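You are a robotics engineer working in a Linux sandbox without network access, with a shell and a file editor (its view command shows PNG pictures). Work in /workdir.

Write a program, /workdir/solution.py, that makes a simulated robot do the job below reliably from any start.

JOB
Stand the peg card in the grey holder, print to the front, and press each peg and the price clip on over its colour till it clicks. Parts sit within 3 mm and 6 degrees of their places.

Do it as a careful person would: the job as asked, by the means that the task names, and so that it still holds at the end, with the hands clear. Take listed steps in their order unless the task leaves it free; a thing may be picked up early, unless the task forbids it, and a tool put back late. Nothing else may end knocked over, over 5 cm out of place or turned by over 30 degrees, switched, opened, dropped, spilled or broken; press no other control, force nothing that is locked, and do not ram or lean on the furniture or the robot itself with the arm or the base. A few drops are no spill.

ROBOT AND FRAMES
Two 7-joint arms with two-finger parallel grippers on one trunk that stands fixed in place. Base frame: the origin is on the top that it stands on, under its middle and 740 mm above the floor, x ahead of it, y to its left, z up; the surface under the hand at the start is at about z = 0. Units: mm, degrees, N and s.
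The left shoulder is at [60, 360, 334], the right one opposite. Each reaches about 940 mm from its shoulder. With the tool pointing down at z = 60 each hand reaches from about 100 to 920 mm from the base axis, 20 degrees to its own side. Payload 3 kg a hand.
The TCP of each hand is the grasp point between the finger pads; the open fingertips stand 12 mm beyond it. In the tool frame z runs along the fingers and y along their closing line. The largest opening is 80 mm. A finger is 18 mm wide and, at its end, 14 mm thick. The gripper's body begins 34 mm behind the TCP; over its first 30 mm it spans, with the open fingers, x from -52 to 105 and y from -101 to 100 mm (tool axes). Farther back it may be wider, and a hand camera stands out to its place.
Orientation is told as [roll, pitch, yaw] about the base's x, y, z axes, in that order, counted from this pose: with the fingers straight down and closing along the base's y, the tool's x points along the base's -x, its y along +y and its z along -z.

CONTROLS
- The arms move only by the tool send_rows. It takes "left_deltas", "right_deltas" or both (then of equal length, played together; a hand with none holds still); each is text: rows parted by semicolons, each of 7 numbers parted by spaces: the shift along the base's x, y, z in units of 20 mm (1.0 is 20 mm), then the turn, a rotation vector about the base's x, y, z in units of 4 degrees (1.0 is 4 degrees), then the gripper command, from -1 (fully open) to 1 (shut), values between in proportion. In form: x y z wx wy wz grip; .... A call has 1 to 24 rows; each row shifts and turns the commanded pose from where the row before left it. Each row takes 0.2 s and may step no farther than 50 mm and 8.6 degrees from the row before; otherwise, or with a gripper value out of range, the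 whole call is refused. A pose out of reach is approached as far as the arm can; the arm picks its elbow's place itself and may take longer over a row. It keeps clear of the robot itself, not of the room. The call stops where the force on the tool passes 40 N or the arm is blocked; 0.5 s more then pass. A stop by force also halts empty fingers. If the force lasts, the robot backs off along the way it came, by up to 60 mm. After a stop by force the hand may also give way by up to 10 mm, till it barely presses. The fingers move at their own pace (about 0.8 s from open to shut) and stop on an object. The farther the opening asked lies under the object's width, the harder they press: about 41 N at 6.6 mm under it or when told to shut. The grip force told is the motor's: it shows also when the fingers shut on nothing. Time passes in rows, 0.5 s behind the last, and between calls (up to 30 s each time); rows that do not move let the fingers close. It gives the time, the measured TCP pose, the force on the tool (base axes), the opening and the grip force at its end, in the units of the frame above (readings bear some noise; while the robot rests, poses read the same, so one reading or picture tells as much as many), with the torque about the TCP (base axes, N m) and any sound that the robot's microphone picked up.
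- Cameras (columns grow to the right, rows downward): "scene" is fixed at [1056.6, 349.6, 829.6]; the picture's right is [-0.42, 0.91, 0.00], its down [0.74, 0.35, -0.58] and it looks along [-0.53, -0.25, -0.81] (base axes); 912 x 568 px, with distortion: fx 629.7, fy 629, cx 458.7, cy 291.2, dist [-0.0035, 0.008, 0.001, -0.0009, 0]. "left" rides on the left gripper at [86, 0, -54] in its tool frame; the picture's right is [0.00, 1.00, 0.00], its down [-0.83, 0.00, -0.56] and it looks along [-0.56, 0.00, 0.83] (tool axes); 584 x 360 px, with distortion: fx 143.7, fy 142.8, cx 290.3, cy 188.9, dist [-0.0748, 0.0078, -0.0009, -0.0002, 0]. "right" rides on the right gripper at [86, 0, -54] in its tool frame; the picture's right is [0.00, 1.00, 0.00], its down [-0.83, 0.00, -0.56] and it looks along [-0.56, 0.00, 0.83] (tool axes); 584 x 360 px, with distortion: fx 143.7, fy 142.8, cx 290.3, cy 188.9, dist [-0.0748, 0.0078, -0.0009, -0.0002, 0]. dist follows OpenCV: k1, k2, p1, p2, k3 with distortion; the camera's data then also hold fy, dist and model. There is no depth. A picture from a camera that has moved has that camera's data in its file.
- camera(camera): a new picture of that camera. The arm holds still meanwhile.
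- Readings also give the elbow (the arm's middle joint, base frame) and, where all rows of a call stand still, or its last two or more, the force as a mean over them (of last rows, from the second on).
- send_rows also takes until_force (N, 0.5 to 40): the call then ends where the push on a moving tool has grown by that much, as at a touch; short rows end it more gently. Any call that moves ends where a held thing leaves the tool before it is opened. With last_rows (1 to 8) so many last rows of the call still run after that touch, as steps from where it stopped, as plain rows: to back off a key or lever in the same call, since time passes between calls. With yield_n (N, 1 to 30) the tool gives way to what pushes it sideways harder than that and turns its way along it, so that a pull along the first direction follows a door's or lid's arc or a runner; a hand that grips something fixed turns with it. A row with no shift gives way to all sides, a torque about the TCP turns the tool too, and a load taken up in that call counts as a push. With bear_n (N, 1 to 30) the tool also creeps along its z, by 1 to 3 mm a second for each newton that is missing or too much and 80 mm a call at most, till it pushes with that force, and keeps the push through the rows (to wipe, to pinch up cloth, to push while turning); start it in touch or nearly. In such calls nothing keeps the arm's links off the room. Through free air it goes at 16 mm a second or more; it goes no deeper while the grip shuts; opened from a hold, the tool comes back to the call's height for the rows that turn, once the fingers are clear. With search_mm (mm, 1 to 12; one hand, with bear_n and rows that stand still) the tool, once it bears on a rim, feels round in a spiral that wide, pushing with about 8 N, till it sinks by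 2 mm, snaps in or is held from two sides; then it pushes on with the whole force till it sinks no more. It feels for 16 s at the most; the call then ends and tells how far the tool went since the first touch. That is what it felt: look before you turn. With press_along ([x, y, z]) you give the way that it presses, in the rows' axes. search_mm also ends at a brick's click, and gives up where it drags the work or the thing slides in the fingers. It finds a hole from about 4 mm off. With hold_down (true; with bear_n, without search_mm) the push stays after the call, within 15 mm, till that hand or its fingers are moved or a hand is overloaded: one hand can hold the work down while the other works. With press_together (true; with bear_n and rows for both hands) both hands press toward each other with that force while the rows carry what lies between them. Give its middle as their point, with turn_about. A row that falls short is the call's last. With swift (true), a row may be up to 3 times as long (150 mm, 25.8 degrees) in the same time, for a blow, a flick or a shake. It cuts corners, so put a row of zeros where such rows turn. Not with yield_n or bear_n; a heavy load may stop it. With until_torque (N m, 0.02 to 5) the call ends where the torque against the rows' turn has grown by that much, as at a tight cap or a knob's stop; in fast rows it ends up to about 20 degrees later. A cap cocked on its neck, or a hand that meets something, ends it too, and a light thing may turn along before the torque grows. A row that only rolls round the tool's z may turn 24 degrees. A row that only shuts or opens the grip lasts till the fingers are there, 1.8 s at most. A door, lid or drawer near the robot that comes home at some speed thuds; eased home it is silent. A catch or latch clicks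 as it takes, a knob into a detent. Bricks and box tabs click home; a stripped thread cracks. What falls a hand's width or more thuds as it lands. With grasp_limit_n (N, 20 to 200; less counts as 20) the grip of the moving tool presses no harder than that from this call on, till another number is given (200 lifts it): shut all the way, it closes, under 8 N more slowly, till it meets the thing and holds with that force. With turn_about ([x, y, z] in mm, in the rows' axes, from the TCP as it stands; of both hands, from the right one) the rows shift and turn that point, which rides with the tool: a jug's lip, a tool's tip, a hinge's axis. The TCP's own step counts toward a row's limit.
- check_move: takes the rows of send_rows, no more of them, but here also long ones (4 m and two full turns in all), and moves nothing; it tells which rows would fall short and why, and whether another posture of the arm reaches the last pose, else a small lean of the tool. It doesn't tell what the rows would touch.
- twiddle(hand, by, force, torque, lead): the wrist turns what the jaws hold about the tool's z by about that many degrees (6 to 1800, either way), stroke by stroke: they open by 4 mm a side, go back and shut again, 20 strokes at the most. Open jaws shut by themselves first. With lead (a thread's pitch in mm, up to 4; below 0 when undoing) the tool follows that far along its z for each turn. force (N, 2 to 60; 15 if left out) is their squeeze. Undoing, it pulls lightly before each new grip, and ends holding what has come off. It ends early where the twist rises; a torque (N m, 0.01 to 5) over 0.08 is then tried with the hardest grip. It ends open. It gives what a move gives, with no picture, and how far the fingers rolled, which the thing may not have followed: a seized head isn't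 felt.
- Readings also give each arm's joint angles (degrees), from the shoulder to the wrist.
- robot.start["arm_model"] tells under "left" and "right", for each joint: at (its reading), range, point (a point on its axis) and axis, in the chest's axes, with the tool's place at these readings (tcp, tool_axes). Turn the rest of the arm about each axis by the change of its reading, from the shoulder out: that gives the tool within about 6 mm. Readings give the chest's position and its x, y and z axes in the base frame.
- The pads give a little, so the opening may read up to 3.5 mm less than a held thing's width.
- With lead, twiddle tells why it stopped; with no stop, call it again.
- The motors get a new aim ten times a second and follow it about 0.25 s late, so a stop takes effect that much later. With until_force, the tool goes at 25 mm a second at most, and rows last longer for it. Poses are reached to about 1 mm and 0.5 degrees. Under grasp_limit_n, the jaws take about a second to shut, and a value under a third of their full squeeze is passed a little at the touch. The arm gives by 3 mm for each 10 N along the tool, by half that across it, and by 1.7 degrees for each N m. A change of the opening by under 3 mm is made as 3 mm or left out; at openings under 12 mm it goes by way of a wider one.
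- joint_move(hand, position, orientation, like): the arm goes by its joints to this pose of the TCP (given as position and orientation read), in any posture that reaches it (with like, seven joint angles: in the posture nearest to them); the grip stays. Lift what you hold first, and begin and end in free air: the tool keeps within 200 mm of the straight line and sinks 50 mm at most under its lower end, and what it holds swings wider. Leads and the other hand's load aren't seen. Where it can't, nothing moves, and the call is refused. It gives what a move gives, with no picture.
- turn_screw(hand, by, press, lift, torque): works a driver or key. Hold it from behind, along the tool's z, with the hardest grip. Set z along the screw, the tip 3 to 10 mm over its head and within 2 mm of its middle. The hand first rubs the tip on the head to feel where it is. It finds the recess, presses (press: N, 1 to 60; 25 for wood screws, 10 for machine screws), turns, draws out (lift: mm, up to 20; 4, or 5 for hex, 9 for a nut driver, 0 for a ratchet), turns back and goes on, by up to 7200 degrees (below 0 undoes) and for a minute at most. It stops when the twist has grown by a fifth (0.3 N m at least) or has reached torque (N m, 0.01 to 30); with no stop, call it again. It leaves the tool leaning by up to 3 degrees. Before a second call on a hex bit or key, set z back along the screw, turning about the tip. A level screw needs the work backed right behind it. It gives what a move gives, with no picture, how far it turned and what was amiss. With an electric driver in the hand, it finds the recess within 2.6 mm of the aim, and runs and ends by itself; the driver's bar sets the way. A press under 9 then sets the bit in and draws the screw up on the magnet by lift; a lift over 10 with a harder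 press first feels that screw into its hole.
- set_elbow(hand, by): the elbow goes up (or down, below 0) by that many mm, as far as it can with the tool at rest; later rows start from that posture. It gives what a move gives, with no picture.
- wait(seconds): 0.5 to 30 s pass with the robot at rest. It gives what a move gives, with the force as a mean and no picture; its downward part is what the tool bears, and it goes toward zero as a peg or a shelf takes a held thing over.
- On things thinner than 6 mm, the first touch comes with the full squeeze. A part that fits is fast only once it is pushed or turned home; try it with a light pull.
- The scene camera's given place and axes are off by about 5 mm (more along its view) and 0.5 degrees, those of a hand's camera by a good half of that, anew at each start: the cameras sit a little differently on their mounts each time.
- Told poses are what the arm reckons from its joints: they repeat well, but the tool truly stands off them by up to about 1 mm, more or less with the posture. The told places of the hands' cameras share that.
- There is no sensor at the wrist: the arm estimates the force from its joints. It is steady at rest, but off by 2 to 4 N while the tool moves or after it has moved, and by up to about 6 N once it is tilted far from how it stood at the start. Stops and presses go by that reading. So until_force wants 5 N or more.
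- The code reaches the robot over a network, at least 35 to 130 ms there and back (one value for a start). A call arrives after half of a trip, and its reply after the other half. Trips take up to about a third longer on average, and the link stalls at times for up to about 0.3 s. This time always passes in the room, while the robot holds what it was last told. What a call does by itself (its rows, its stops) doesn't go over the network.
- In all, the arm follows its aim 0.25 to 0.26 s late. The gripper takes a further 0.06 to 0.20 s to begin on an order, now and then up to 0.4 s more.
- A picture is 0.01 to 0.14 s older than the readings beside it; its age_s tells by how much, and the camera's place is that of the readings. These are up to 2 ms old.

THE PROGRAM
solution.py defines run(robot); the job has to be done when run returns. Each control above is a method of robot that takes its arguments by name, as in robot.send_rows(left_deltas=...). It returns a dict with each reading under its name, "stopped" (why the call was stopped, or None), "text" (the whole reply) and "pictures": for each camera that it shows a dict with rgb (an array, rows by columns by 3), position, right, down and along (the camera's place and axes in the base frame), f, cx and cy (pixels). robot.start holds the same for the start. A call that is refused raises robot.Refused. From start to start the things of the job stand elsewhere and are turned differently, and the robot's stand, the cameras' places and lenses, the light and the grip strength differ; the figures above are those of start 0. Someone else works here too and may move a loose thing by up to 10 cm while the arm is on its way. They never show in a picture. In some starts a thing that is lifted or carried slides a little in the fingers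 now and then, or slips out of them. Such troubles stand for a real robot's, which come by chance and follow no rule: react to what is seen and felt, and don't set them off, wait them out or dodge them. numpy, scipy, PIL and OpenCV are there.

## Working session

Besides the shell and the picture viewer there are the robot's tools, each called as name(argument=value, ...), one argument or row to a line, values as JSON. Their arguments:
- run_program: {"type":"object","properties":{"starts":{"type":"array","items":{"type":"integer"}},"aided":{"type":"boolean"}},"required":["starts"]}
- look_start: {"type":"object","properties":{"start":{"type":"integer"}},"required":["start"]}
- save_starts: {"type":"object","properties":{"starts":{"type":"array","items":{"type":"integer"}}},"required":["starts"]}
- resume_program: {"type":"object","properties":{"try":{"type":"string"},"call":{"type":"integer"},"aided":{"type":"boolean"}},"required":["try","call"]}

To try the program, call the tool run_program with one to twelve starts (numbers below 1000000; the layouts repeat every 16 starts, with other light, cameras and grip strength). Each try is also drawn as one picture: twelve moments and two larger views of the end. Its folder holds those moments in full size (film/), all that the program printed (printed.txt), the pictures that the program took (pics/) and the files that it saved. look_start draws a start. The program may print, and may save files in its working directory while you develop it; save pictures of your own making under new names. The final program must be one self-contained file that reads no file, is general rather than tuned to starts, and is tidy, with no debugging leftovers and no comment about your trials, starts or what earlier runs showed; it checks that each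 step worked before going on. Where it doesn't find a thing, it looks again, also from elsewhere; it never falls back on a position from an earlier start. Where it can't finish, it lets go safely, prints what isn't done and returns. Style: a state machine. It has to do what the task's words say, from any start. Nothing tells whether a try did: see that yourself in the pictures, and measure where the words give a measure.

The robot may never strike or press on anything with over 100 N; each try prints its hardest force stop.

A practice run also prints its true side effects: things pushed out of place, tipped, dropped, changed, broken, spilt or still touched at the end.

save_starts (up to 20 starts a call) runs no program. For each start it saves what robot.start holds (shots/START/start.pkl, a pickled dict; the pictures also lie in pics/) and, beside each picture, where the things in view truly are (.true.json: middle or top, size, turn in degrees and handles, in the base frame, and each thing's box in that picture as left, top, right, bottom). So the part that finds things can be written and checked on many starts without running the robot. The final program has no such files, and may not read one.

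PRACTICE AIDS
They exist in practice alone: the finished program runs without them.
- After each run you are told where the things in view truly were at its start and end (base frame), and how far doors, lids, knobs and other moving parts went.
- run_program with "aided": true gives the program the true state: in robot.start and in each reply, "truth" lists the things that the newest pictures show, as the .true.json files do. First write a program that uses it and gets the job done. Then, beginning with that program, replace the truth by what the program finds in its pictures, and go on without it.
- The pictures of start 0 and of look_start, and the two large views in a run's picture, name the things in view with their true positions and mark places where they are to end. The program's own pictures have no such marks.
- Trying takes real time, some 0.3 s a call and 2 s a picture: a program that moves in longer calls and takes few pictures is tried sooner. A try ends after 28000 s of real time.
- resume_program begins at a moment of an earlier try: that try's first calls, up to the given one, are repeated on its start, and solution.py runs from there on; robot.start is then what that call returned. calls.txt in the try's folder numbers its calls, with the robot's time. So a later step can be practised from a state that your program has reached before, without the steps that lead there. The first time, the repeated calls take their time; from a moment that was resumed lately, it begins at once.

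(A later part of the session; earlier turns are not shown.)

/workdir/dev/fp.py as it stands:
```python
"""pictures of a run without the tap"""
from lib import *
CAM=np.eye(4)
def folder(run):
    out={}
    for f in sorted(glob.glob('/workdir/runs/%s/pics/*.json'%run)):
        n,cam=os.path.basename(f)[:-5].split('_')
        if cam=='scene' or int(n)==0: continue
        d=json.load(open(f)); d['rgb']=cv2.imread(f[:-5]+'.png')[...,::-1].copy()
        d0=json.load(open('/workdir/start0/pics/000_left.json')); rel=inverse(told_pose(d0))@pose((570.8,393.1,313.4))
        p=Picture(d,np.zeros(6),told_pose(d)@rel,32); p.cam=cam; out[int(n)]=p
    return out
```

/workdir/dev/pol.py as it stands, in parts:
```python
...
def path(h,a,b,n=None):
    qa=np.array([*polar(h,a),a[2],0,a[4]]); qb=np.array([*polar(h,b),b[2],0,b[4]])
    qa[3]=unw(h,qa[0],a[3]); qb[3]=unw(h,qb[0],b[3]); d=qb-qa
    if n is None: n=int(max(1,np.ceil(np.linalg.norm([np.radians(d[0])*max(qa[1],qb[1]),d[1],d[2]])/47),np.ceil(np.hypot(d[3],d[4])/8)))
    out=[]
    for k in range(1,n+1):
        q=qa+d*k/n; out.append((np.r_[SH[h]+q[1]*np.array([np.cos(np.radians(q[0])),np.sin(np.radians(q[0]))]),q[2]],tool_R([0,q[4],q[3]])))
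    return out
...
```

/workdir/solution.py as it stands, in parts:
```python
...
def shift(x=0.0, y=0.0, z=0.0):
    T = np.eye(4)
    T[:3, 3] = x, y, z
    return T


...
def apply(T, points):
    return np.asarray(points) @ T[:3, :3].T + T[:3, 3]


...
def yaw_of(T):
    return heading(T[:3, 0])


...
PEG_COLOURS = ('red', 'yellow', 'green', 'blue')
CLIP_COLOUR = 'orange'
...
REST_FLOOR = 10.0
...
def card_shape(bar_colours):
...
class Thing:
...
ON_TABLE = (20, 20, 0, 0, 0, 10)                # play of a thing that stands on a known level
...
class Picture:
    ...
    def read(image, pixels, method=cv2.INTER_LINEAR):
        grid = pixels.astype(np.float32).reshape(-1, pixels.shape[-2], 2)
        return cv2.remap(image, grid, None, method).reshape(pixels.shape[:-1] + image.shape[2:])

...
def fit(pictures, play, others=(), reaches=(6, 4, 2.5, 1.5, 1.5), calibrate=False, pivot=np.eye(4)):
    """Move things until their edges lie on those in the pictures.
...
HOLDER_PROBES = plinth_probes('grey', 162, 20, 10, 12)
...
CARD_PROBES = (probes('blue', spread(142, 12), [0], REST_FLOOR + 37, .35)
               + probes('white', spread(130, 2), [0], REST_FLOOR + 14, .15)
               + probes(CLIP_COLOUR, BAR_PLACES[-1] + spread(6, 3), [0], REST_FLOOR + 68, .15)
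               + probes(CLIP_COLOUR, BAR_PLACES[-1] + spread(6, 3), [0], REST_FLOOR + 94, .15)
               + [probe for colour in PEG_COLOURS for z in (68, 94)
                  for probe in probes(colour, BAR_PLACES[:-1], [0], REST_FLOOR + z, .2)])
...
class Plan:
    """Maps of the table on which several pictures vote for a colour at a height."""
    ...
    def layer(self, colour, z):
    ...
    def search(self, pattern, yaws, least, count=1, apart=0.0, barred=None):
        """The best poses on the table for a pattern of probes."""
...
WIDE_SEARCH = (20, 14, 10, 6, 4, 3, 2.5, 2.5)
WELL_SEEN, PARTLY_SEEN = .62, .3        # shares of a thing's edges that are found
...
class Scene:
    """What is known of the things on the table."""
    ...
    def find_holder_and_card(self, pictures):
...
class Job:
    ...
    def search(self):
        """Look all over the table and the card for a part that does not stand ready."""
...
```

run_program(
  starts=[9600,9601,9602,9603,9604,9605,9606,9607],
)

```text
start 9600: the program ran to its end; ended at 591 s after 494 calls; force stops 0; side effects: none; picture: runs/036_start9600/film.png
truly, at the start (base frame, mm): peg card middle [466.0, -31.0, 65.0], turned 173.0 degrees; red peg middle [685.0, 178.0, 46.0], turned -168.0 degrees; yellow peg middle [861.0, 215.0, 46.0], turned -168.0 degrees; green peg middle [203.0, 229.0, 46.0], turned 172.0 degrees; blue peg middle [274.0, 219.0, 46.0], turned 172.0 degrees; red peg middle [167.0, 234.0, 46.0], turned 172.0 degrees; yellow peg middle [756.0, 193.0, 46.0], turned -168.0 degrees; green peg middle [826.0, 208.0, 46.0], turned -168.0 degrees; blue peg middle [310.0, 214.0, 46.0], turned 172.0 degrees; red peg middle [239.0, 224.0, 46.0], turned 172.0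 degrees; yellow peg middle [791.0, 200.0, 46.0], turned -168.0 degrees; green peg middle [132.0, 239.0, 46.0], turned 172.0 degrees; blue peg middle [720.0, 185.0, 46.0], turned -168.0 degrees; price clip middle [312.0, 114.0, 38.0], turned -174.0 degrees; leaflet middle [474.0, -225.0, 133.0], turned 169.0 degrees; card rest middle [466.0, -31.0, 14.0], turned 173.0 degrees
truly, at the end (base frame, mm): peg card middle [501.0, 50.0, 63.0], turned -180.0 degrees; red peg middle [550.0, 50.0, 109.0], turned -180.0 degrees; yellow peg middle [445.0, 50.0, 109.0], turned -180.0 degrees; green peg middle [509.0, 50.0, 109.0], turned 180.0 degrees; blue peg middle [487.0, 50.0, 109.0], turned -180.0 degrees; red peg middle [466.0, 50.0, 109.0], turned -180.0 degrees; yellow peg middle [613.0, 50.0, 109.0], turned -180.0 degrees; green peg middle [592.0, 50.0, 109.0], turned 180.0 degrees; blue peg middle [571.0, 50.0, 109.0], turned -179.0 degrees; red peg middle [634.0, 50.0, 109.0], turned -180.0 degrees; yellow peg middle [529.0, 50.0, 109.0], turned -180.0 degrees; green peg middle [424.0, 50.0, 109.0], turned -180.0 degrees; blue peg middle [403.0, 50.0, 109.0], turned -180.0 degrees; price clip middle [373.0, 50.0, 117.0], turned -180.0 degrees; leaflet middle [474.0, -225.0, 133.0], turned 169.0 degrees
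stand_card: the card does not go into the holder
stand_card: the card does not go into the holder

start 9601: the program ran to its end; ended at 547 s after 455 calls; force stops 0; side effects: none; picture: runs/036_start9601/film.png
truly, at the start (base frame, mm): peg card middle [526.0, 59.0, 65.0], turned 5.0 degrees; red peg middle [288.0, -172.0, 46.0], turned 5.0 degrees; yellow peg middle [109.0, -187.0, 46.0], turned 5.0 degrees; green peg middle [732.0, -201.0, 46.0], turned -26.0 degrees; blue peg middle [667.0, -169.0, 46.0], turned -26.0 degrees; red peg middle [764.0, -217.0, 46.0], turned -26.0 degrees; yellow peg middle [216.0, -178.0, 46.0], turned 5.0 degrees; green peg middle [145.0, -184.0, 46.0], turned 5.0 degrees; blue peg middle [635.0, -153.0, 46.0], turned -26.0 degrees; red peg middle [700.0, -185.0, 46.0], turned -26.0 degrees; yellow peg middle [181.0, -181.0, 46.0], turned 5.0 degrees; green peg middle [796.0, -233.0, 46.0], turned -26.0 degrees; blue peg middle [252.0, -175.0, 46.0], turned 5.0 degrees; price clip middle [826.0, 39.0, 38.0], turned 4.0 degrees; leaflet middle [575.0, 236.0, 133.0], turned -7.0 degrees; card rest middle [526.0, 59.0, 14.0], turned 5.0 degrees
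truly, at the end (base frame, mm): peg card middle [501.0, -50.0, 63.0], turned 0.0 degrees; red peg middle [368.0, -50.0, 109.0], turned 0.0 degrees; yellow peg middle [555.0, -50.0, 109.0], turned 1.0 degrees; green peg middle [409.0, -50.0, 109.0], turned 0.0 degrees; blue peg middle [430.0, -50.0, 109.0], turned 0.0 degrees; red peg middle [535.0, -50.0, 109.0], turned 0.0 degrees; yellow peg middle [388.0, -50.0, 109.0], turned 0.0 degrees; green peg middle [576.0, -50.0, 109.0], turned 1.0 degrees; blue peg middle [598.0, -50.0, 109.0], turned 0.0 degrees; red peg middle [451.0, -50.0, 109.0], turned 0.0 degrees; yellow peg middle [473.0, -50.0, 109.0], turned 0.0 degrees; green peg middle [494.0, -50.0, 109.0], turned 0.0 degrees; blue peg middle [514.0, -50.0, 109.0], turned 0.0 degrees; price clip middle [629.0, -50.0, 117.0], turned 0.0 degrees; leaflet middle [575.0, 236.0, 133.0], turned -7.0 degrees

start 9602: the program ran to its end; ended at 547 s after 493 calls; force stops 0; side effects: none; picture: runs/036_start9602/film.png
truly, at the start (base frame, mm): peg card middle [482.0, -22.0, 65.0], turned 0.0 degrees; red peg middle [339.0, -255.0, 46.0], turned 28.0 degrees; yellow peg middle [181.0, -341.0, 46.0], turned 28.0 degrees; green peg middle [618.0, -201.0, 46.0], turned 5.0 degrees; blue peg middle [547.0, -208.0, 46.0], turned 5.0 degrees; red peg middle [654.0, -197.0, 46.0], turned 5.0 degrees; yellow peg middle [276.0, -290.0, 46.0], turned 28.0 degrees; green peg middle [212.0, -324.0, 46.0], turned 28.0 degrees; blue peg middle [511.0, -211.0, 46.0], turned 5.0 degrees; red peg middle [582.0, -204.0, 46.0], turned 5.0 degrees; yellow peg middle [244.0, -307.0, 46.0], turned 28.0 degrees; green peg middle [690.0, -194.0,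 46.0], turned 5.0 degrees; blue peg middle [307.0, -272.0, 46.0], turned 28.0 degrees; price clip middle [706.0, -106.0, 38.0], turned 26.0 degrees; leaflet middle [508.0, 187.0, 133.0], turned 10.0 degrees; card rest middle [482.0, -22.0, 14.0], turned 0.0 degrees
truly, at the end (base frame, mm): peg card middle [451.0, -100.0, 63.0], turned 0.0 degrees; red peg middle [317.0, -100.0, 109.0], turned 0.0 degrees; yellow peg middle [506.0, -100.0, 109.0], turned 0.0 degrees; green peg middle [527.0, -100.0, 109.0], turned 0.0 degrees; blue peg middle [549.0, -100.0, 109.0], turned 0.0 degrees; red peg middle [400.0, -100.0, 109.0], turned 0.0 degrees; yellow peg middle [422.0, -100.0, 109.0], turned 0.0 degrees; green peg middle [444.0, -100.0, 109.0], turned 1.0 degrees; blue peg middle [381.0, -100.0, 109.0], turned 0.0 degrees; red peg middle [486.0, -100.0, 109.0], turned 0.0 degrees; yellow peg middle [338.0, -100.0, 109.0], turned 0.0 degrees; green peg middle [360.0, -100.0, 109.0], turned 0.0 degrees; blue peg middle [465.0, -100.0, 109.0], turned 0.0 degrees; price clip middle [579.0, -100.0, 117.0], turned 0.0 degrees; leaflet middle [508.0, 187.0, 133.0], turned 10.0 degrees

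start 9603: the program ran to its end; ended at 554 s after 470 calls; force stops 0; side effects: none; picture: runs/036_start9603/film.png
truly, at the start (base frame, mm): peg card middle [466.0, -2.0, 65.0], turned 10.0 degrees; red peg middle [481.0, -215.0, 46.0], turned -9.0 degrees; yellow peg middle [303.0, -187.0, 46.0], turned -9.0 degrees; green peg middle [774.0, -192.0, 46.0], turned 5.0 degrees; blue peg middle [702.0, -199.0, 46.0], turned 5.0 degrees; red peg middle [810.0, -189.0, 46.0], turned 5.0 degrees; yellow peg middle [410.0, -204.0, 46.0], turned -9.0 degrees; green peg middle [338.0, -192.0, 46.0], turned -9.0 degrees; blue peg middle [666.0, -202.0, 46.0], turned 5.0 degrees; red peg middle [738.0, -196.0, 46.0], turned 5.0 degrees; yellow peg middle [374.0, -198.0, 46.0], turned -9.0 degrees; green peg middle [846.0, -186.0, 46.0], turned 5.0 degrees; blue peg middle [445.0, -209.0, 46.0], turned -9.0 degrees; price clip middle [812.0, -3.0, 38.0], turned 32.0 degrees; peg rail middle [392.0, -201.0, 15.0], turned -9.0 degrees; leaflet middle [517.0, 276.0, 133.0], turned 20.0 degrees
truly, at the end (base frame, mm): peg card middle [549.0, -100.0, 63.0], turned 0.0 degrees; red peg middle [584.0, -99.0, 109.0], turned -1.0 degrees; yellow peg middle [436.0, -99.0, 109.0], turned 0.0 degrees; green peg middle [542.0, -99.0, 109.0], turned 0.0 degrees; blue peg middle [646.0, -99.0, 109.0], turned 0.0 degrees; red peg middle [416.0, -99.0, 109.0], turned 0.0 degrees; yellow peg middle [604.0, -99.0, 109.0], turned 0.0 degrees; green peg middle [458.0, -99.0, 109.0], turned 0.0 degrees; blue peg middle [563.0, -99.0, 109.0], turned 0.0 degrees; red peg middle [499.0, -99.0, 109.0], turned 0.0 degrees; yellow peg middle [519.0, -99.0,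 109.0], turned 0.0 degrees; green peg middle [625.0, -99.0, 109.0], turned 0.0 degrees; blue peg middle [478.0, -99.0, 109.0], turned 0.0 degrees; price clip middle [677.0, -99.0, 117.0], turned 0.0 degrees; leaflet middle [517.0, 276.0, 133.0], turned 20.0 degrees

start 9604: the program ran to its end; ended at 546 s after 449 calls; force stops 0; side effects: none; picture: runs/036_start9604/film.png
truly, at the start (base frame, mm): peg card middle [569.0, 50.0, 65.0], turned 2.0 degrees; red peg middle [268.0, -222.0, 46.0], turned -37.0 degrees; yellow peg middle [126.0, -112.0, 46.0], turned -37.0 degrees; green peg middle [768.0, -185.0, 46.0], turned 29.0 degrees; blue peg middle [705.0, -219.0, 46.0], turned 29.0 degrees; red peg middle [800.0, -167.0, 46.0], turned 29.0 degrees; yellow peg middle [211.0, -178.0, 46.0], turned -37.0 degrees; green peg middle [154.0, -134.0, 46.0], turned -37.0 degrees; blue peg middle [673.0, -237.0, 46.0], turned 29.0 degrees; red peg middle [736.0, -202.0, 46.0], turned 29.0 degrees; yellow peg middle [183.0, -156.0, 46.0], turned -37.0 degrees; green peg middle [831.0, -150.0, 46.0], turned 29.0 degrees; blue peg middle [240.0, -200.0, 46.0], turned -37.0 degrees; price clip middle [732.0, -13.0, 38.0], turned -19.0 degrees; card rest middle [569.0, 50.0, 14.0], turned 2.0 degrees; leaflet middle [583.0, 253.0, 133.0], turned -12.0 degrees
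truly, at the end (base frame, mm): peg card middle [501.0, -50.0, 63.0], turned 0.0 degrees; red peg middle [536.0, -50.0, 109.0], turned 0.0 degrees; yellow peg middle [388.0, -50.0, 109.0], turned 0.0 degrees; green peg middle [410.0, -50.0, 109.0], turned 0.0 degrees; blue peg middle [431.0, -50.0, 109.0], turned 0.0 degrees; red peg middle [452.0, -50.0, 109.0], turned 0.0 degrees; yellow peg middle [472.0, -50.0, 109.0], turned 0.0 degrees; green peg middle [493.0, -50.0, 109.0], turned 0.0 degrees; blue peg middle [597.0, -50.0, 109.0], turned 0.0 degrees; red peg middle [367.0, -50.0, 109.0], turned 0.0 degrees; yellow peg middle [556.0, -50.0, 109.0], turned 0.0 degrees; green peg middle [577.0, -50.0, 109.0], turned 0.0 degrees; blue peg middle [514.0, -50.0, 109.0], turned 0.0 degrees; price clip middle [629.0, -50.0, 117.0], turned 0.0 degrees; leaflet middle [583.0, 253.0, 133.0], turned -12.0 degrees
survey: the holder or the card is not in sight

start 9605: the program ran to its end; ended at 513 s after 404 calls; force stops 0; side effects: none; picture: runs/036_start9605/film.png
truly, at the start (base frame, mm): peg card middle [577.0, 29.0, 65.0], turned 6.0 degrees; red peg middle [382.0, -250.0, 46.0], turned -12.0 degrees; yellow peg middle [206.0, -211.0, 46.0], turned -12.0 degrees; green peg middle [712.0, -263.0, 46.0], turned -21.0 degrees; blue peg middle [645.0, -237.0, 46.0], turned -21.0 degrees; red peg middle [746.0, -276.0, 46.0], turned -21.0 degrees; yellow peg middle [311.0, -234.0, 46.0], turned -12.0 degrees; green peg middle [241.0, -219.0, 46.0], turned -12.0 degrees; blue peg middle [612.0, -224.0, 46.0], turned -21.0 degrees; red peg middle [679.0, -250.0, 46.0], turned -21.0 degrees; yellow peg middle [276.0, -227.0,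 46.0], turned -12.0 degrees; green peg middle [780.0, -289.0, 46.0], turned -21.0 degrees; blue peg middle [346.0, -242.0, 46.0], turned -12.0 degrees; price clip middle [732.0, -129.0, 38.0], turned -28.0 degrees; leaflet middle [536.0, 201.0, 133.0], turned 2.0 degrees; card rest middle [577.0, 29.0, 14.0], turned 6.0 degrees
truly, at the end (base frame, mm): peg card middle [501.0, -50.0, 63.0], turned 0.0 degrees; red peg middle [451.0, -49.0, 109.0], turned 0.0 degrees; yellow peg middle [556.0, -49.0, 109.0], turned 0.0 degrees; green peg middle [408.0, -49.0, 109.0], turned 0.0 degrees; blue peg middle [598.0, -49.0, 109.0], turned 0.0 degrees; red peg middle [535.0, -49.0, 109.0], turned 0.0 degrees; yellow peg middle [388.0, -49.0, 109.0], turned 0.0 degrees; green peg middle [577.0, -49.0, 109.0], turned 0.0 degrees; blue peg middle [430.0, -49.0, 109.0], turned 0.0 degrees; red peg middle [367.0, -49.0, 109.0], turned 0.0 degrees; yellow peg middle [472.0, -49.0, 109.0], turned 0.0 degrees; green peg middle [493.0, -49.0, 109.0], turned 0.0 degrees; blue peg middle [515.0, -49.0, 109.0], turned 0.0 degrees; price clip middle [629.0, -49.0, 117.0], turned 0.0 degrees; leaflet middle [536.0, 201.0, 133.0], turned 2.0 degrees

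start 9606: the program ran to its end; ended at 496 s after 430 calls; force stops 0; side effects: none; picture: runs/036_start9606/film.png
truly, at the start (base frame, mm): peg card middle [476.0, 40.0, 65.0], turned 1.0 degrees; red peg middle [402.0, -269.0, 46.0], turned -4.0 degrees; yellow peg middle [223.0, -255.0, 46.0], turned -4.0 degrees; green peg middle [709.0, -145.0, 46.0], turned -11.0 degrees; blue peg middle [639.0, -131.0, 46.0], turned -11.0 degrees; red peg middle [745.0, -152.0, 46.0], turned -11.0 degrees; yellow peg middle [330.0, -263.0, 46.0], turned -4.0 degrees; green peg middle [259.0, -258.0, 46.0], turned -4.0 degrees; blue peg middle [603.0, -124.0, 46.0], turned -11.0 degrees; red peg middle [674.0, -138.0, 46.0], turned -11.0 degrees; yellow peg middle [294.0, -261.0, 46.0], turned -4.0 degrees; green peg middle [780.0, -159.0, 46.0], turned -11.0 degrees; blue peg middle [366.0, -266.0, 46.0], turned -4.0 degrees; price clip middle [754.0, 18.0, 38.0], turned -10.0 degrees; clip rail middle [754.0, 18.0, 15.0], turned -10.0 degrees; leaflet middle [545.0, 321.0, 133.0], turned -1.0 degrees
truly, at the end (base frame, mm): peg card middle [501.0, -50.0, 63.0], turned 0.0 degrees; red peg middle [367.0, -50.0, 109.0], turned 0.0 degrees; yellow peg middle [556.0, -50.0, 109.0], turned 0.0 degrees; green peg middle [493.0, -50.0, 109.0], turned 0.0 degrees; blue peg middle [514.0, -50.0, 109.0], turned 0.0 degrees; red peg middle [536.0, -50.0, 109.0], turned 0.0 degrees; yellow peg middle [388.0, -50.0, 109.0], turned 0.0 degrees; green peg middle [409.0, -50.0, 109.0], turned 0.0 degrees; blue peg middle [599.0, -49.0, 109.0], turned 0.0 degrees; red peg middle [451.0, -50.0, 109.0], turned 0.0 degrees; yellow peg middle [472.0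, -50.0, 109.0], turned 0.0 degrees; green peg middle [577.0, -50.0, 109.0], turned 0.0 degrees; blue peg middle [431.0, -50.0, 109.0], turned 0.0 degrees; price clip middle [629.0, -49.0, 117.0], turned 0.0 degrees; leaflet middle [545.0, 321.0, 133.0], turned -1.0 degrees
slide_on: the right hand has no free way
slide_on: the right hand has no free way

start 9607: the program ran to its end; ended at 521 s after 426 calls; force stops 0; side effects: none; picture: runs/036_start9607/film.png
truly, at the start (base frame, mm): peg card middle [587.0, 38.0, 65.0], turned 1.0 degrees; red peg middle [310.0, -135.0, 46.0], turned 22.0 degrees; yellow peg middle [143.0, -203.0, 46.0], turned 22.0 degrees; green peg middle [690.0, -196.0, 46.0], turned 6.0 degrees; blue peg middle [618.0, -204.0, 46.0], turned 6.0 degrees; red peg middle [726.0, -192.0, 46.0], turned 6.0 degrees; yellow peg middle [243.0, -162.0, 46.0], turned 22.0 degrees; green peg middle [176.0, -189.0, 46.0], turned 22.0 degrees; blue peg middle [582.0, -208.0, 46.0], turned 6.0 degrees; red peg middle [654.0, -200.0, 46.0], turned 6.0 degrees; yellow peg middle [210.0, -176.0, 46.0], turned 22.0 degrees; green peg middle [761.0, -188.0, 46.0], turned 6.0 degrees; blue peg middle [276.0, -149.0, 46.0], turned 22.0 degrees; price clip middle [755.0, -95.0, 38.0], turned -7.0 degrees; leaflet middle [508.0, 210.0, 133.0], turned -8.0 degrees; card rest middle [587.0, 38.0, 14.0], turned 1.0 degrees
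truly, at the end (base frame, mm): peg card middle [501.0, -50.0, 63.0], turned 0.0 degrees; red peg middle [450.0, -50.0, 109.0], turned 0.0 degrees; yellow peg middle [555.0, -49.0, 109.0], turned 0.0 degrees; green peg middle [409.0, -50.0, 109.0], turned 0.0 degrees; blue peg middle [599.0, -49.0, 109.0], turned 0.0 degrees; red peg middle [367.0, -50.0, 109.0], turned 0.0 degrees; yellow peg middle [471.0, -50.0, 109.0], turned 0.0 degrees; green peg middle [576.0, -49.0, 109.0], turned 0.0 degrees; blue peg middle [513.0, -50.0, 109.0], turned 0.0 degrees; red peg middle [535.0, -50.0, 109.0], turned 0.0 degrees; yellow peg middle [387.0, -50.0, 109.0], turned 0.0 degrees; green peg middle [494.0, -50.0, 109.0], turned 0.0 degrees; blue peg middle [430.0, -50.0, 109.0], turned 0.0 degrees; price clip middle [629.0, -49.0, 117.0], turned 0.0 degrees; leaflet middle [508.0, 210.0, 133.0], turned -8.0 degrees
```

run_program(
  starts=[9608,9609,9610,9611,9612,9613,9614,9615],
)

```text
start 9608: the program ran to its end; ended at 717 s after 576 calls; force stops 0; side effects: none; picture: runs/037_start9608/film.png
truly, at the start (base frame, mm): peg card middle [578.0, 8.0, 65.0], turned -1.0 degrees; red peg middle [331.0, -298.0, 46.0], turned -32.0 degrees; yellow peg middle [178.0, -203.0, 46.0], turned -32.0 degrees; green peg middle [675.0, -194.0, 46.0], turned -7.0 degrees; blue peg middle [603.0, -186.0, 46.0], turned -7.0 degrees; red peg middle [710.0, -198.0, 46.0], turned -7.0 degrees; yellow peg middle [270.0, -260.0, 46.0], turned -32.0 degrees; green peg middle [209.0, -222.0, 46.0], turned -32.0 degrees; blue peg middle [567.0, -181.0, 46.0], turned -7.0 degrees; red peg middle [639.0, -190.0, 46.0], turned -7.0 degrees; yellow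 peg middle [240.0, -241.0, 46.0], turned -32.0 degrees; green peg middle [746.0, -202.0, 46.0], turned -7.0 degrees; blue peg middle [301.0, -279.0, 46.0], turned -32.0 degrees; price clip middle [788.0, 6.0, 38.0], turned -28.0 degrees; card rest middle [578.0, 8.0, 14.0], turned -1.0 degrees; leaflet middle [391.0, 170.0, 133.0], turned -5.0 degrees
truly, at the end (base frame, mm): peg card middle [499.0, -100.0, 63.0], turned 0.0 degrees; red peg middle [449.0, -100.0, 109.0], turned 0.0 degrees; yellow peg middle [553.0, -100.0, 109.0], turned 0.0 degrees; green peg middle [407.0, -100.0, 109.0], turned 0.0 degrees; blue peg middle [595.0, -100.0, 109.0], turned 0.0 degrees; red peg middle [365.0, -100.0, 109.0], turned 0.0 degrees; yellow peg middle [386.0, -100.0, 109.0], turned 0.0 degrees; green peg middle [574.0, -100.0, 109.0], turned 0.0 degrees; blue peg middle [512.0, -100.0, 109.0], turned 0.0 degrees; red peg middle [532.0, -100.0, 109.0], turned 0.0 degrees; yellow peg middle [470.0, -100.0, 109.0], turned 0.0 degrees; green peg middle [491.0, -100.0, 109.0], turned 0.0 degrees; blue peg middle [428.0, -100.0, 109.0], turned 0.0 degrees; price clip middle [627.0, -100.0, 117.0], turned 0.0 degrees; leaflet middle [391.0, 170.0, 133.0], turned -5.0 degrees
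slide_on: the left hand did not arrive: stopped in row 5 (left hand): the held thing left the tool; the commanded pose is now the measured one

start 9609: the program ran to its end; ended at 487 s after 420 calls; force stops 0; side effects: none; picture: runs/037_start9609/film.png
truly, at the start (base frame, mm): peg card middle [445.0, 74.0, 65.0], turned 2.0 degrees; red peg middle [330.0, -204.0, 46.0], turned -15.0 degrees; yellow peg middle [156.0, -158.0, 46.0], turned -15.0 degrees; green peg middle [733.0, -148.0, 46.0], turned 12.0 degrees; blue peg middle [662.0, -163.0, 46.0], turned 12.0 degrees; red peg middle [768.0, -141.0, 46.0], turned 12.0 degrees; yellow peg middle [261.0, -185.0, 46.0], turned -15.0 degrees; green peg middle [191.0, -167.0, 46.0], turned -15.0 degrees; blue peg middle [627.0, -171.0, 46.0], turned 12.0 degrees; red peg middle [697.0, -156.0, 46.0], turned 12.0 degrees; yellow peg middle [226.0, -176.0, 46.0], turned -15.0 degrees; green peg middle [803.0, -133.0, 46.0], turned 12.0 degrees; blue peg middle [296.0, -194.0, 46.0], turned -15.0 degrees; price clip middle [704.0, 13.0, 38.0], turned -15.0 degrees; leaflet middle [536.0, 273.0, 133.0], turned -4.0 degrees; card rest middle [445.0, 74.0, 14.0], turned 2.0 degrees
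truly, at the end (base frame, mm): peg card middle [400.0, -50.0, 63.0], turned 0.0 degrees; red peg middle [351.0, -50.0, 109.0], turned 0.0 degrees; yellow peg middle [455.0, -50.0, 109.0], turned 0.0 degrees; green peg middle [309.0, -50.0, 109.0], turned 0.0 degrees; blue peg middle [497.0, -50.0, 109.0], turned 0.0 degrees; red peg middle [267.0, -50.0, 109.0], turned 0.0 degrees; yellow peg middle [287.0, -50.0, 109.0], turned 0.0 degrees; green peg middle [476.0, -50.0, 109.0], turned 0.0 degrees; blue peg middle [413.0, -50.0, 109.0], turned 0.0 degrees; red peg middle [434.0, -50.0, 109.0], turned 0.0 degrees; yellow peg middle [371.0, -50.0, 109.0], turned 0.0 degrees; green peg middle [393.0, -50.0, 109.0], turned 0.0 degrees; blue peg middle [329.0, -50.0, 109.0], turned 0.0 degrees; price clip middle [528.0, -50.0, 117.0], turned 0.0 degrees; leaflet middle [536.0, 273.0, 133.0], turned -4.0 degrees

start 9610: the program ran to its end; ended at 500 s after 424 calls; force stops 0; side effects: none; picture: runs/037_start9610/film.png
truly, at the start (base frame, mm): peg card middle [391.0, 23.0, 65.0], turned -5.0 degrees; red peg middle [361.0, -151.0, 46.0], turned 5.0 degrees; yellow peg middle [182.0, -168.0, 46.0], turned 5.0 degrees; green peg middle [807.0, -155.0, 46.0], turned -11.0 degrees; blue peg middle [737.0, -141.0, 46.0], turned -11.0 degrees; red peg middle [843.0, -161.0, 46.0], turned -11.0 degrees; yellow peg middle [290.0, -158.0, 46.0], turned 5.0 degrees; green peg middle [218.0, -165.0, 46.0], turned 5.0 degrees; blue peg middle [701.0, -134.0, 46.0], turned -11.0 degrees; red peg middle [772.0, -148.0, 46.0], turned -11.0 degrees; yellow peg middle [254.0, -161.0, 46.0], turned 5.0 degrees; green peg middle [878.0, -168.0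, 46.0], turned -11.0 degrees; blue peg middle [326.0, -155.0, 46.0], turned 5.0 degrees; price clip middle [667.0, 46.0, 38.0], turned 34.0 degrees; leaflet middle [434.0, 249.0, 133.0], turned 4.0 degrees; clip rail middle [667.0, 46.0, 15.0], turned 34.0 degrees
truly, at the end (base frame, mm): peg card middle [501.0, -50.0, 63.0], turned 0.0 degrees; red peg middle [535.0, -50.0, 109.0], turned 0.0 degrees; yellow peg middle [555.0, -50.0, 109.0], turned 0.0 degrees; green peg middle [408.0, -50.0, 109.0], turned 0.0 degrees; blue peg middle [599.0, -50.0, 109.0], turned 0.0 degrees; red peg middle [451.0, -50.0, 109.0], turned 0.0 degrees; yellow peg middle [389.0, -50.0, 109.0], turned 0.0 degrees; green peg middle [494.0, -50.0, 109.0], turned 0.0 degrees; blue peg middle [514.0, -50.0, 109.0], turned 0.0 degrees; red peg middle [368.0, -50.0, 109.0], turned 0.0 degrees; yellow peg middle [472.0, -50.0, 109.0], turned 0.0 degrees; green peg middle [577.0, -50.0, 109.0], turned 0.0 degrees; blue peg middle [430.0, -50.0, 109.0], turned 0.0 degrees; price clip middle [629.0, -50.0, 117.0], turned 0.0 degrees; leaflet middle [434.0, 249.0, 133.0], turned 4.0 degrees

start 9611: the program ran to its end; ended at 540 s after 457 calls; force stops 0; side effects: none; picture: runs/037_start9611/film.png
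truly, at the start (base frame, mm): peg card middle [531.0, 68.0, 65.0], turned -18.0 degrees; red peg middle [429.0, -166.0, 46.0], turned -17.0 degrees; yellow peg middle [257.0, -114.0, 46.0], turned -17.0 degrees; green peg middle [709.0, -179.0, 46.0], turned -9.0 degrees; blue peg middle [638.0, -168.0, 46.0], turned -9.0 degrees; red peg middle [744.0, -184.0, 46.0], turned -9.0 degrees; yellow peg middle [360.0, -145.0, 46.0], turned -17.0 degrees; green peg middle [291.0, -125.0, 46.0], turned -17.0 degrees; blue peg middle [602.0, -163.0, 46.0], turned -9.0 degrees; red peg middle [673.0, -173.0, 46.0], turned -9.0 degrees; yellow peg middle [326.0, -135.0, 46.0], turned -17.0 degrees; green peg middle [780.0, -189.0, 46.0], turned -9.0 degrees; blue peg middle [395.0, -156.0, 46.0], turned -17.0 degrees; price clip middle [742.0, -48.0, 38.0], turned 18.0 degrees; leaflet middle [615.0, 289.0, 133.0], turned -2.0 degrees; card rest middle [531.0, 68.0, 14.0], turned -18.0 degrees
truly, at the end (base frame, mm): peg card middle [501.0, -50.0, 63.0], turned 0.0 degrees; red peg middle [368.0, -50.0, 109.0], turned 0.0 degrees; yellow peg middle [389.0, -50.0, 109.0], turned 0.0 degrees; green peg middle [410.0, -50.0, 109.0], turned 0.0 degrees; blue peg middle [515.0, -50.0, 109.0], turned 0.0 degrees; red peg middle [536.0, -50.0, 109.0], turned 0.0 degrees; yellow peg middle [473.0, -50.0, 109.0], turned 0.0 degrees; green peg middle [578.0, -50.0, 109.0], turned 0.0 degrees; blue peg middle [431.0, -50.0, 110.0], turned 0.0 degrees; red peg middle [452.0, -50.0, 109.0], turned 0.0 degrees; yellow peg middle [557.0, -50.0, 109.0], turned 0.0 degrees; green peg middle [494.0, -50.0, 109.0], turned 0.0 degrees; blue peg middle [598.0, -50.0, 109.0], turned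 0.0 degrees; price clip middle [629.0, -50.0, 117.0], turned 0.0 degrees; leaflet middle [615.0, 289.0, 133.0], turned -2.0 degrees

start 9612: the program ran to its end; ended at 545 s after 457 calls; force stops 0; side effects: none; picture: runs/037_start9612/film.png
truly, at the start (base frame, mm): peg card middle [446.0, 35.0, 65.0], turned -5.0 degrees; red peg middle [333.0, -142.0, 46.0], turned 19.0 degrees; yellow peg middle [162.0, -200.0, 46.0], turned 19.0 degrees; green peg middle [691.0, -198.0, 46.0], turned -31.0 degrees; blue peg middle [629.0, -162.0, 46.0], turned -31.0 degrees; red peg middle [722.0, -217.0, 46.0], turned -31.0 degrees; yellow peg middle [265.0, -165.0, 46.0], turned 19.0 degrees; green peg middle [196.0, -188.0, 46.0], turned 19.0 degrees; blue peg middle [598.0, -144.0, 46.0], turned -31.0 degrees; red peg middle [660.0, -180.0, 46.0], turned -31.0 degrees; yellow peg middle [230.0, -177.0, 46.0], turned 19.0 degrees; green peg middle [753.0, -235.0, 46.0], turned -31.0 degrees; blue peg middle [299.0, -154.0, 46.0], turned 19.0 degrees; price clip middle [679.0, -57.0, 38.0], turned 15.0 degrees; card rest middle [446.0, 35.0, 14.0], turned -5.0 degrees; clip rail middle [679.0, -57.0, 15.0], turned 15.0 degrees
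truly, at the end (base frame, mm): peg card middle [400.0, -49.0, 63.0], turned 0.0 degrees; red peg middle [435.0, -49.0, 109.0], turned 0.0 degrees; yellow peg middle [371.0, -49.0, 109.0], turned 0.0 degrees; green peg middle [308.0, -49.0, 109.0], turned -1.0 degrees; blue peg middle [413.0, -49.0, 109.0], turned 0.0 degrees; red peg middle [351.0, -49.0, 109.0], turned 0.0 degrees; yellow peg middle [456.0, -49.0, 109.0], turned 0.0 degrees; green peg middle [476.0, -49.0, 109.0], turned 0.0 degrees; blue peg middle [328.0, -49.0, 109.0], turned 0.0 degrees; red peg middle [267.0, -49.0, 109.0], turned 0.0 degrees; yellow peg middle [287.0, -49.0, 109.0], turned 0.0 degrees; green peg middle [392.0, -49.0, 109.0], turned 0.0 degrees; blue peg middle [497.0, -49.0, 109.0], turned 0.0 degrees; price clip middle [528.0, -49.0, 117.0], turned 0.0 degrees; leaflet middle [444.0, 339.0, 133.0], turned -6.0 degrees

start 9613: the program ran to its end; ended at 497 s after 415 calls; force stops 0; side effects: none; picture: runs/037_start9613/film.png
truly, at the start (base frame, mm): peg card middle [496.0, 48.0, 65.0], turned -4.0 degrees; red peg middle [459.0, -199.0, 46.0], turned 36.0 degrees; yellow peg middle [313.0, -305.0, 46.0], turned 36.0 degrees; green peg middle [812.0, -163.0, 46.0], turned 27.0 degrees; blue peg middle [748.0, -195.0, 46.0], turned 27.0 degrees; red peg middle [845.0, -147.0, 46.0], turned 27.0 degrees; yellow peg middle [401.0, -241.0, 46.0], turned 36.0 degrees; green peg middle [342.0, -284.0, 46.0], turned 36.0 degrees; blue peg middle [716.0, -212.0, 46.0], turned 27.0 degrees; red peg middle [780.0, -179.0, 46.0], turned 27.0 degrees; yellow peg middle [371.0, -262.0, 46.0], turned 36.0 degrees; green peg middle [877.0, -130.0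, 46.0], turned 27.0 degrees; blue peg middle [430.0, -220.0, 46.0], turned 36.0 degrees; price clip middle [767.0, 30.0, 38.0], turned -15.0 degrees; leaflet middle [531.0, 279.0, 133.0], turned -19.0 degrees; peg rail middle [386.0, -252.0, 15.0], turned 36.0 degrees
truly, at the end (base frame, mm): peg card middle [551.0, -50.0, 63.0], turned 0.0 degrees; red peg middle [417.0, -50.0, 109.0], turned 0.0 degrees; yellow peg middle [438.0, -50.0, 109.0], turned 0.0 degrees; green peg middle [543.0, -50.0, 109.0], turned 0.0 degrees; blue peg middle [479.0, -50.0, 109.0], turned 0.0 degrees; red peg middle [584.0, -50.0, 109.0], turned 0.0 degrees; yellow peg middle [522.0, -50.0, 109.0], turned 0.0 degrees; green peg middle [459.0, -50.0, 109.0], turned 0.0 degrees; blue peg middle [564.0, -50.0, 109.0], turned 0.0 degrees; red peg middle [501.0, -50.0, 109.0], turned 0.0 degrees; yellow peg middle [606.0, -50.0, 109.0], turned 0.0 degrees; green peg middle [626.0, -50.0, 109.0], turned 0.0 degrees; blue peg middle [647.0, -50.0, 109.0], turned 1.0 degrees; price clip middle [679.0, -50.0, 117.0], turned 0.0 degrees; leaflet middle [531.0, 279.0, 133.0], turned -19.0 degrees

start 9614: the program ran to its end; ended at 537 s after 452 calls; force stops 0; side effects: none; picture: runs/037_start9614/film.png
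truly, at the start (base frame, mm): peg card middle [600.0, -18.0, 65.0], turned -176.0 degrees; red peg middle [619.0, 160.0, 46.0], turned -151.0 degrees; yellow peg middle [777.0, 246.0, 46.0], turned -151.0 degrees; green peg middle [240.0, 236.0, 46.0], turned 142.0 degrees; blue peg middle [297.0, 192.0, 46.0], turned 142.0 degrees; red peg middle [211.0, 258.0, 46.0], turned 142.0 degrees; yellow peg middle [682.0, 194.0, 46.0], turned -151.0 degrees; green peg middle [746.0, 229.0, 46.0], turned -151.0 degrees; blue peg middle [325.0, 170.0, 46.0], turned 142.0 degrees; red peg middle [268.0, 214.0, 46.0], turned 142.0 degrees; yellow peg middle [714.0, 212.0, 46.0], turned -151.0 degrees; green peg middle [183.0, 280.0, 46.0], turned 142.0 degrees; blue peg middle [651.0, 177.0, 46.0], turned -151.0 degrees; price clip middle [229.0, 78.0, 38.0], turned 171.0 degrees; card rest middle [600.0, -18.0, 14.0], turned -176.0 degrees; leaflet middle [373.0, -209.0, 133.0], turned 173.0 degrees
truly, at the end (base frame, mm): peg card middle [500.0, 50.0, 63.0], turned -180.0 degrees; red peg middle [465.0, 49.0, 109.0], turned -180.0 degrees; yellow peg middle [612.0, 49.0, 109.0], turned -180.0 degrees; green peg middle [591.0, 49.0, 109.0], turned -180.0 degrees; blue peg middle [570.0, 49.0, 109.0], turned 180.0 degrees; red peg middle [549.0, 49.0, 109.0], turned -179.0 degrees; yellow peg middle [444.0, 49.0, 109.0], turned -180.0 degrees; green peg middle [507.0, 49.0, 109.0], turned -180.0 degrees; blue peg middle [402.0, 50.0, 109.0], turned -180.0 degrees; red peg middle [633.0, 49.0, 109.0], turned -180.0 degrees; yellow peg middle [528.0, 49.0, 109.0], turned -180.0 degrees; green peg middle [423.0, 49.0, 109.0], turned -180.0 degrees; blue peg middle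 [486.0, 49.0, 109.0], turned -180.0 degrees; price clip middle [372.0, 49.0, 117.0], turned -180.0 degrees; leaflet middle [373.0, -209.0, 133.0], turned 173.0 degrees

start 9615: the program ran to its end; ended at 476 s after 410 calls; force stops 0; side effects: none; picture: runs/037_start9615/film.png
truly, at the start (base frame, mm): peg card middle [443.0, 57.0, 65.0], turned -20.0 degrees; red peg middle [384.0, -172.0, 46.0], turned 13.0 degrees; yellow peg middle [208.0, -213.0, 46.0], turned 13.0 degrees; green peg middle [709.0, -185.0, 46.0], turned 12.0 degrees; blue peg middle [639.0, -200.0, 46.0], turned 12.0 degrees; red peg middle [744.0, -178.0, 46.0], turned 12.0 degrees; yellow peg middle [313.0, -189.0, 46.0], turned 13.0 degrees; green peg middle [243.0, -205.0, 46.0], turned 13.0 degrees; blue peg middle [603.0, -208.0, 46.0], turned 12.0 degrees; red peg middle [674.0, -193.0, 46.0], turned 12.0 degrees; yellow peg middle [278.0, -197.0, 46.0], turned 13.0 degrees; green peg middle [779.0, -170.0, 46.0], turned 12.0 degrees; blue peg middle [348.0, -180.0, 46.0], turned 13.0 degrees; price clip middle [788.0, 42.0, 38.0], turned 27.0 degrees; leaflet middle [466.0, 317.0, 133.0], turned -19.0 degrees; clip rail middle [788.0, 42.0, 15.0], turned 27.0 degrees
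truly, at the end (base frame, mm): peg card middle [500.0, -50.0, 63.0], turned 0.0 degrees; red peg middle [450.0, -50.0, 109.0], turned 0.0 degrees; yellow peg middle [470.0, -50.0, 109.0], turned 0.0 degrees; green peg middle [492.0, -50.0, 109.0], turned 0.0 degrees; blue peg middle [512.0, -50.0, 109.0], turned 0.0 degrees; red peg middle [365.0, -50.0, 109.0], turned 0.0 degrees; yellow peg middle [386.0, -50.0, 109.0], turned 0.0 degrees; green peg middle [407.0, -50.0, 109.0], turned 0.0 degrees; blue peg middle [596.0, -50.0, 109.0], turned 0.0 degrees; red peg middle [533.0, -50.0, 109.0], turned 0.0 degrees; yellow peg middle [554.0, -50.0, 109.0], turned 0.0 degrees; green peg middle [575.0, -50.0, 109.0], turned 0.0 degrees; blue peg middle [428.0, -50.0, 109.0], turned 0.0 degrees; price clip middle [628.0, -50.0, 117.0], turned 0.0 degrees; leaflet middle [466.0, 317.0, 133.0], turned -19.0 degrees
```

```bash
cd /workdir && cp solution.py dev/solution_v8_final.py && cp -r src dev/src_v8 && cd dev && python - <<'EOF'
import re
s=open('endcheck.py').read()
E='''E={9600:(501,-1,[550,445,509,487,466,613,592,571,634,529,424,403],373),
9601:(501,1,[368,555,409,430,535,388,576,598,451,473,494,514],629),
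9602:(451,1,[317,506,527,549,400,422,444,381,486,338,360,465],579),
9603:(549,1,[584,436,542,646,416,604,458,563,499,519,625,478],677),
9604:(501,1,[536,388,410,431,452,472,493,597,367,556,577,514],629),
9605:(501,1,[451,556,408,598,535,388,577,430,367,472,493,515],629),
9606:(501,1,[367,556,493,514,536,388,409,599,451,472,577,431],629),
9607:(501,1,[450,555,409,599,367,471,576,513,535,387,494,430],629),
9608:(499,1,[449,553,407,595,365,386,574,512,532,470,491,428],627),
9609:(400,1,[351,455,309,497,267,287,476,413,434,371,393,329],528),
9610:(501,1,[535,555,408,599,451,389,494,514,368,472,577,430],629),
9611:(501,1,[368,389,410,515,536,473,578,431,452,557,494,598],629),
9612:(400,1,[435,371,308,413,351,456,476,328,267,287,392,497],528),
9613:(551,1,[417,438,543,479,584,522,459,564,501,606,626,647],679),
9614:(500,-1,[465,612,591,570,549,444,507,402,633,528,423,486],372),
9615:(500,1,[450,470,492,512,365,386,407,596,533,554,575,428],628)}
'''
exec(s[:s.index('E={')]+E+s[s.index('B=np'):])
EOF
cat > hs.py <<'EOF'
from fp import *
from multiprocessing import Pool
def score(plan,pat,T):
    t=0
    for c,x,y,z,w in pat:
        i,j=np.round((apply(T,(x,y,0))[:2]-plan.CORNER)/3).astype(int); t+=w*plan.layer(c,z)[j,i]
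    return round(float(t),2)
def f(r):
    P=folder(r); ks=sorted(P); out=[r]
    for sl in [ks[4:8]]+[ks[8:12]]*('9604' in r):
        plan=Plan([P[k] for k in sl])
        h=plan.search(HOLDER_PROBES,range(-90,90,3),0)[0]; c=plan.search(CARD_PROBES,range(0,360,3),0)[0]
        out.append((sl,P[sl[0]].cam,h[:2,3],score(plan,HOLDER_PROBES,h),c[:2,3],score(plan,CARD_PROBES,c)))
    return out
if __name__=='__main__':
    for o in Pool(4).map(f,[os.path.basename(r) for r in sorted(glob.glob('/workdir/runs/03[3467]_*'))]): print(o[0],*[' '.join(map(str,x)) for x in o[1:]])
EOF
timeout 550 python hs.py
```

```text
9600 colours ok True worst x 0.9 clip 0
9601 colours ok True worst x 1.1 clip 0
9602 colours ok True worst x 1.1 clip 0
9603 colours ok True worst x 1.1 clip 0
9604 colours ok True worst x 1.1 clip 0
9605 colours ok True worst x 1.1 clip 0
9606 colours ok True worst x 0.9 clip 0
9607 colours ok True worst x 1.1 clip 0
9608 colours ok True worst x 1.1 clip 0
9609 colours ok True worst x 0.9 clip 0
9610 colours ok True worst x 1.1 clip 0
9611 colours ok True worst x 0.9 clip 0
9612 colours ok True worst x 1.1 clip 0
9613 colours ok True worst x 1.1 clip 0
9614 colours ok True worst x 0.9 clip 0
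9615 colours ok True worst x 1.1 clip 0
033_start8000 [19, 22, 26, 29] left [498.  51.] 0.71 [465. -27.] 0.73
033_start8001 [17, 21, 24, 28] right [489. -45.] 0.66 [525.  57.] 0.61
033_start8002 [18, 21, 25, 28] right [453. -99.] 0.75 [483. -24.] 0.7
033_start8003 [16, 20, 23, 27] right [ 555. -102.] 0.79 [468.  -3.] 0.55
033_start8004 [17, 21, 24, 28] right [489. -48.] 0.55 [570.  48.] 0.66
033_start8005 [18, 21, 25, 28] right [495. -48.] 0.66 [576.  30.] 0.56
033_start8006 [17, 21, 24, 28] right [498. -51.] 0.8 [474.  39.] 0.64
033_start8007 [17, 21, 24, 28] right [498. -51.] 0.77 [588.  36.] 0.58
034_start8008 [18, 22, 25, 29] right [ 501. -102.] 0.85 [576.   6.] 0.62
034_start8009 [17, 21, 24, 28] right [399. -51.] 0.64 [444.  72.] 0.67
034_start8010 [18, 22, 25, 29] right [501. -54.] 0.66 [390.  18.] 0.46
034_start8011 [18, 22, 25, 29] right [495. -48.] 0.71 [531.  63.] 0.63
034_start8012 [18, 21, 25, 28] right [405. -51.] 0.84 [447.  33.] 0.65
034_start8013 [18, 22, 25, 29] right [558. -48.] 0.63 [495.  48.] 0.5
034_start8014 [17, 21, 24, 28] left [489.  48.] 0.72 [597. -18.] 0.7
034_start8015 [17, 21, 24, 28] right [504. -51.] 0.72 [441.  54.] 0.54
036_start9600 [19, 22, 26, 29] left [495.  51.] 0.74 [465. -33.] 0.67
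036_start9601 [17, 21, 24, 28] right [507. -51.] 0.69 [528.  57.] 0.59
036_start9602 [16, 20, 23, 27] right [ 453. -105.] 0.78 [483. -27.] 0.61
036_start9603 [18, 22, 25, 29] right [552. -96.] 0.79 [468.   6.] 0.48
036_start9604 [17, 21, 24, 28] left [498. -75.] 0.45 [621. 351.] 0.19 [37, 41, 44, 48] right [504. -48.] 0.59 [570.  51.] 0.77
036_start9605 [18, 21, 25, 28] right [504. -51.] 0.85 [576.  27.] 0.79
036_start9606 [17, 21, 24, 28] right [495. -48.] 0.75 [474.  39.] 0.58
036_start9607 [18, 22, 26, 29] right [507. -51.] 0.58 [591.  39.] 0.61
037_start9608 [18, 22, 25, 29] right [501. -99.] 0.87 [579.   9.] 0.7
037_start9609 [19, 22, 26, 29] right [399. -48.] 0.78 [444.  75.] 0.6
037_start9610 [17, 21, 25, 28] right [516. -45.] 0.62 [396.  24.] 0.58
037_start9611 [18, 22, 25, 29] right [504. -51.] 0.83 [534.  66.] 0.5
037_start9612 [19, 22, 26, 29] right [393. -48.] 0.6 [447.  33.] 0.57
037_start9613 [18, 22, 25, 29] right [549. -48.] 0.74 [495.  48.] 0.51
037_start9614 [18, 22, 25, 29] left [513.  48.] 0.65 [603. -15.] 0.53
037_start9615 [16, 20, 24, 27] right [498. -51.] 0.55 [441.  54.] 0.51
```

View /workdir/runs/037_start9608/film.png

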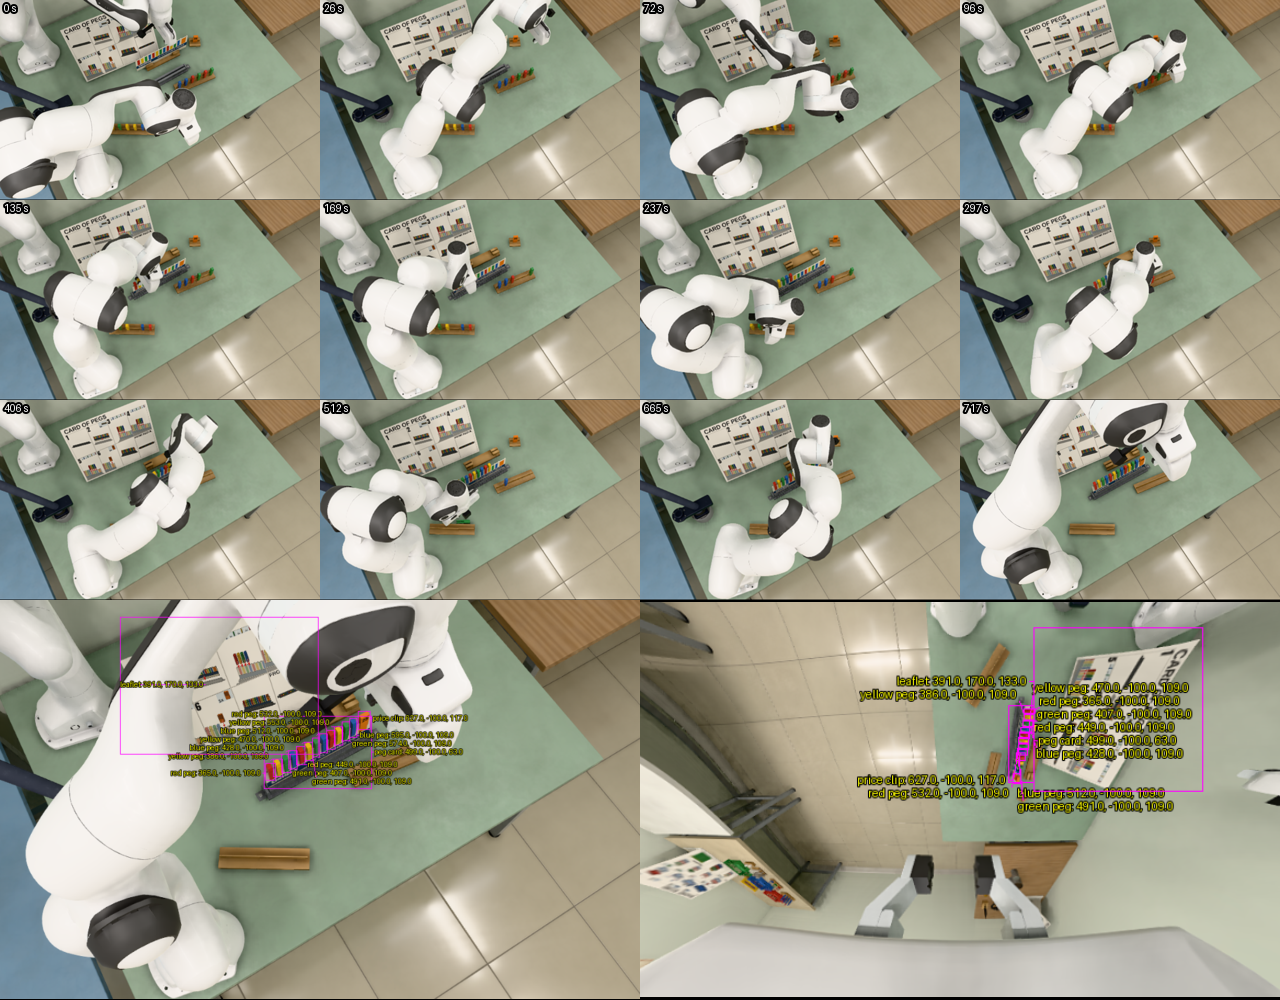

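```bash
cd /workdir/dev && python - <<'EOF'
from fp import *
P=folder('036_start9604'); ps=[P[k] for k in (17,21,24,28)]
for p in ps: p.mount=ps[0].mount
plan=Plan(ps)
for T in plan.search(CARD_PROBES,range(0,360,3),0,4,40):
    card=Thing('card',card_shape(list(PEG_COLOURS)*3+[CLIP_COLOUR]),T@shift(z=REST_FLOOR))
    print(T[:2,3],round(yaw_of(T)),'edges found',round(fit(ps,{card:ON_TABLE},(),WIDE_SEARCH)[card],2),'needed',WELL_SEEN)
s=Plan.search; Plan.search=lambda self,p,y,least,*a: s(self,p,y,0,*a)
try: Scene().find_holder_and_card(ps); print('ACCEPTED')
except Trouble as t: print('rejected:',t)
EOF
cd .. && cmp solution.py runs/037_start9615/solution.py && echo "solution.py is the tried file"
```

```text
[621. 351.] 87 edges found 0.18 needed 0.62
[648. 303.] 144 edges found 0.15 needed 0.62
[651. 261.] -63 edges found 0.16 needed 0.62
[492. 306.] -147 edges found 0.14 needed 0.62
rejected: the holder or the card is not seen clearly
solution.py is the tried file
```

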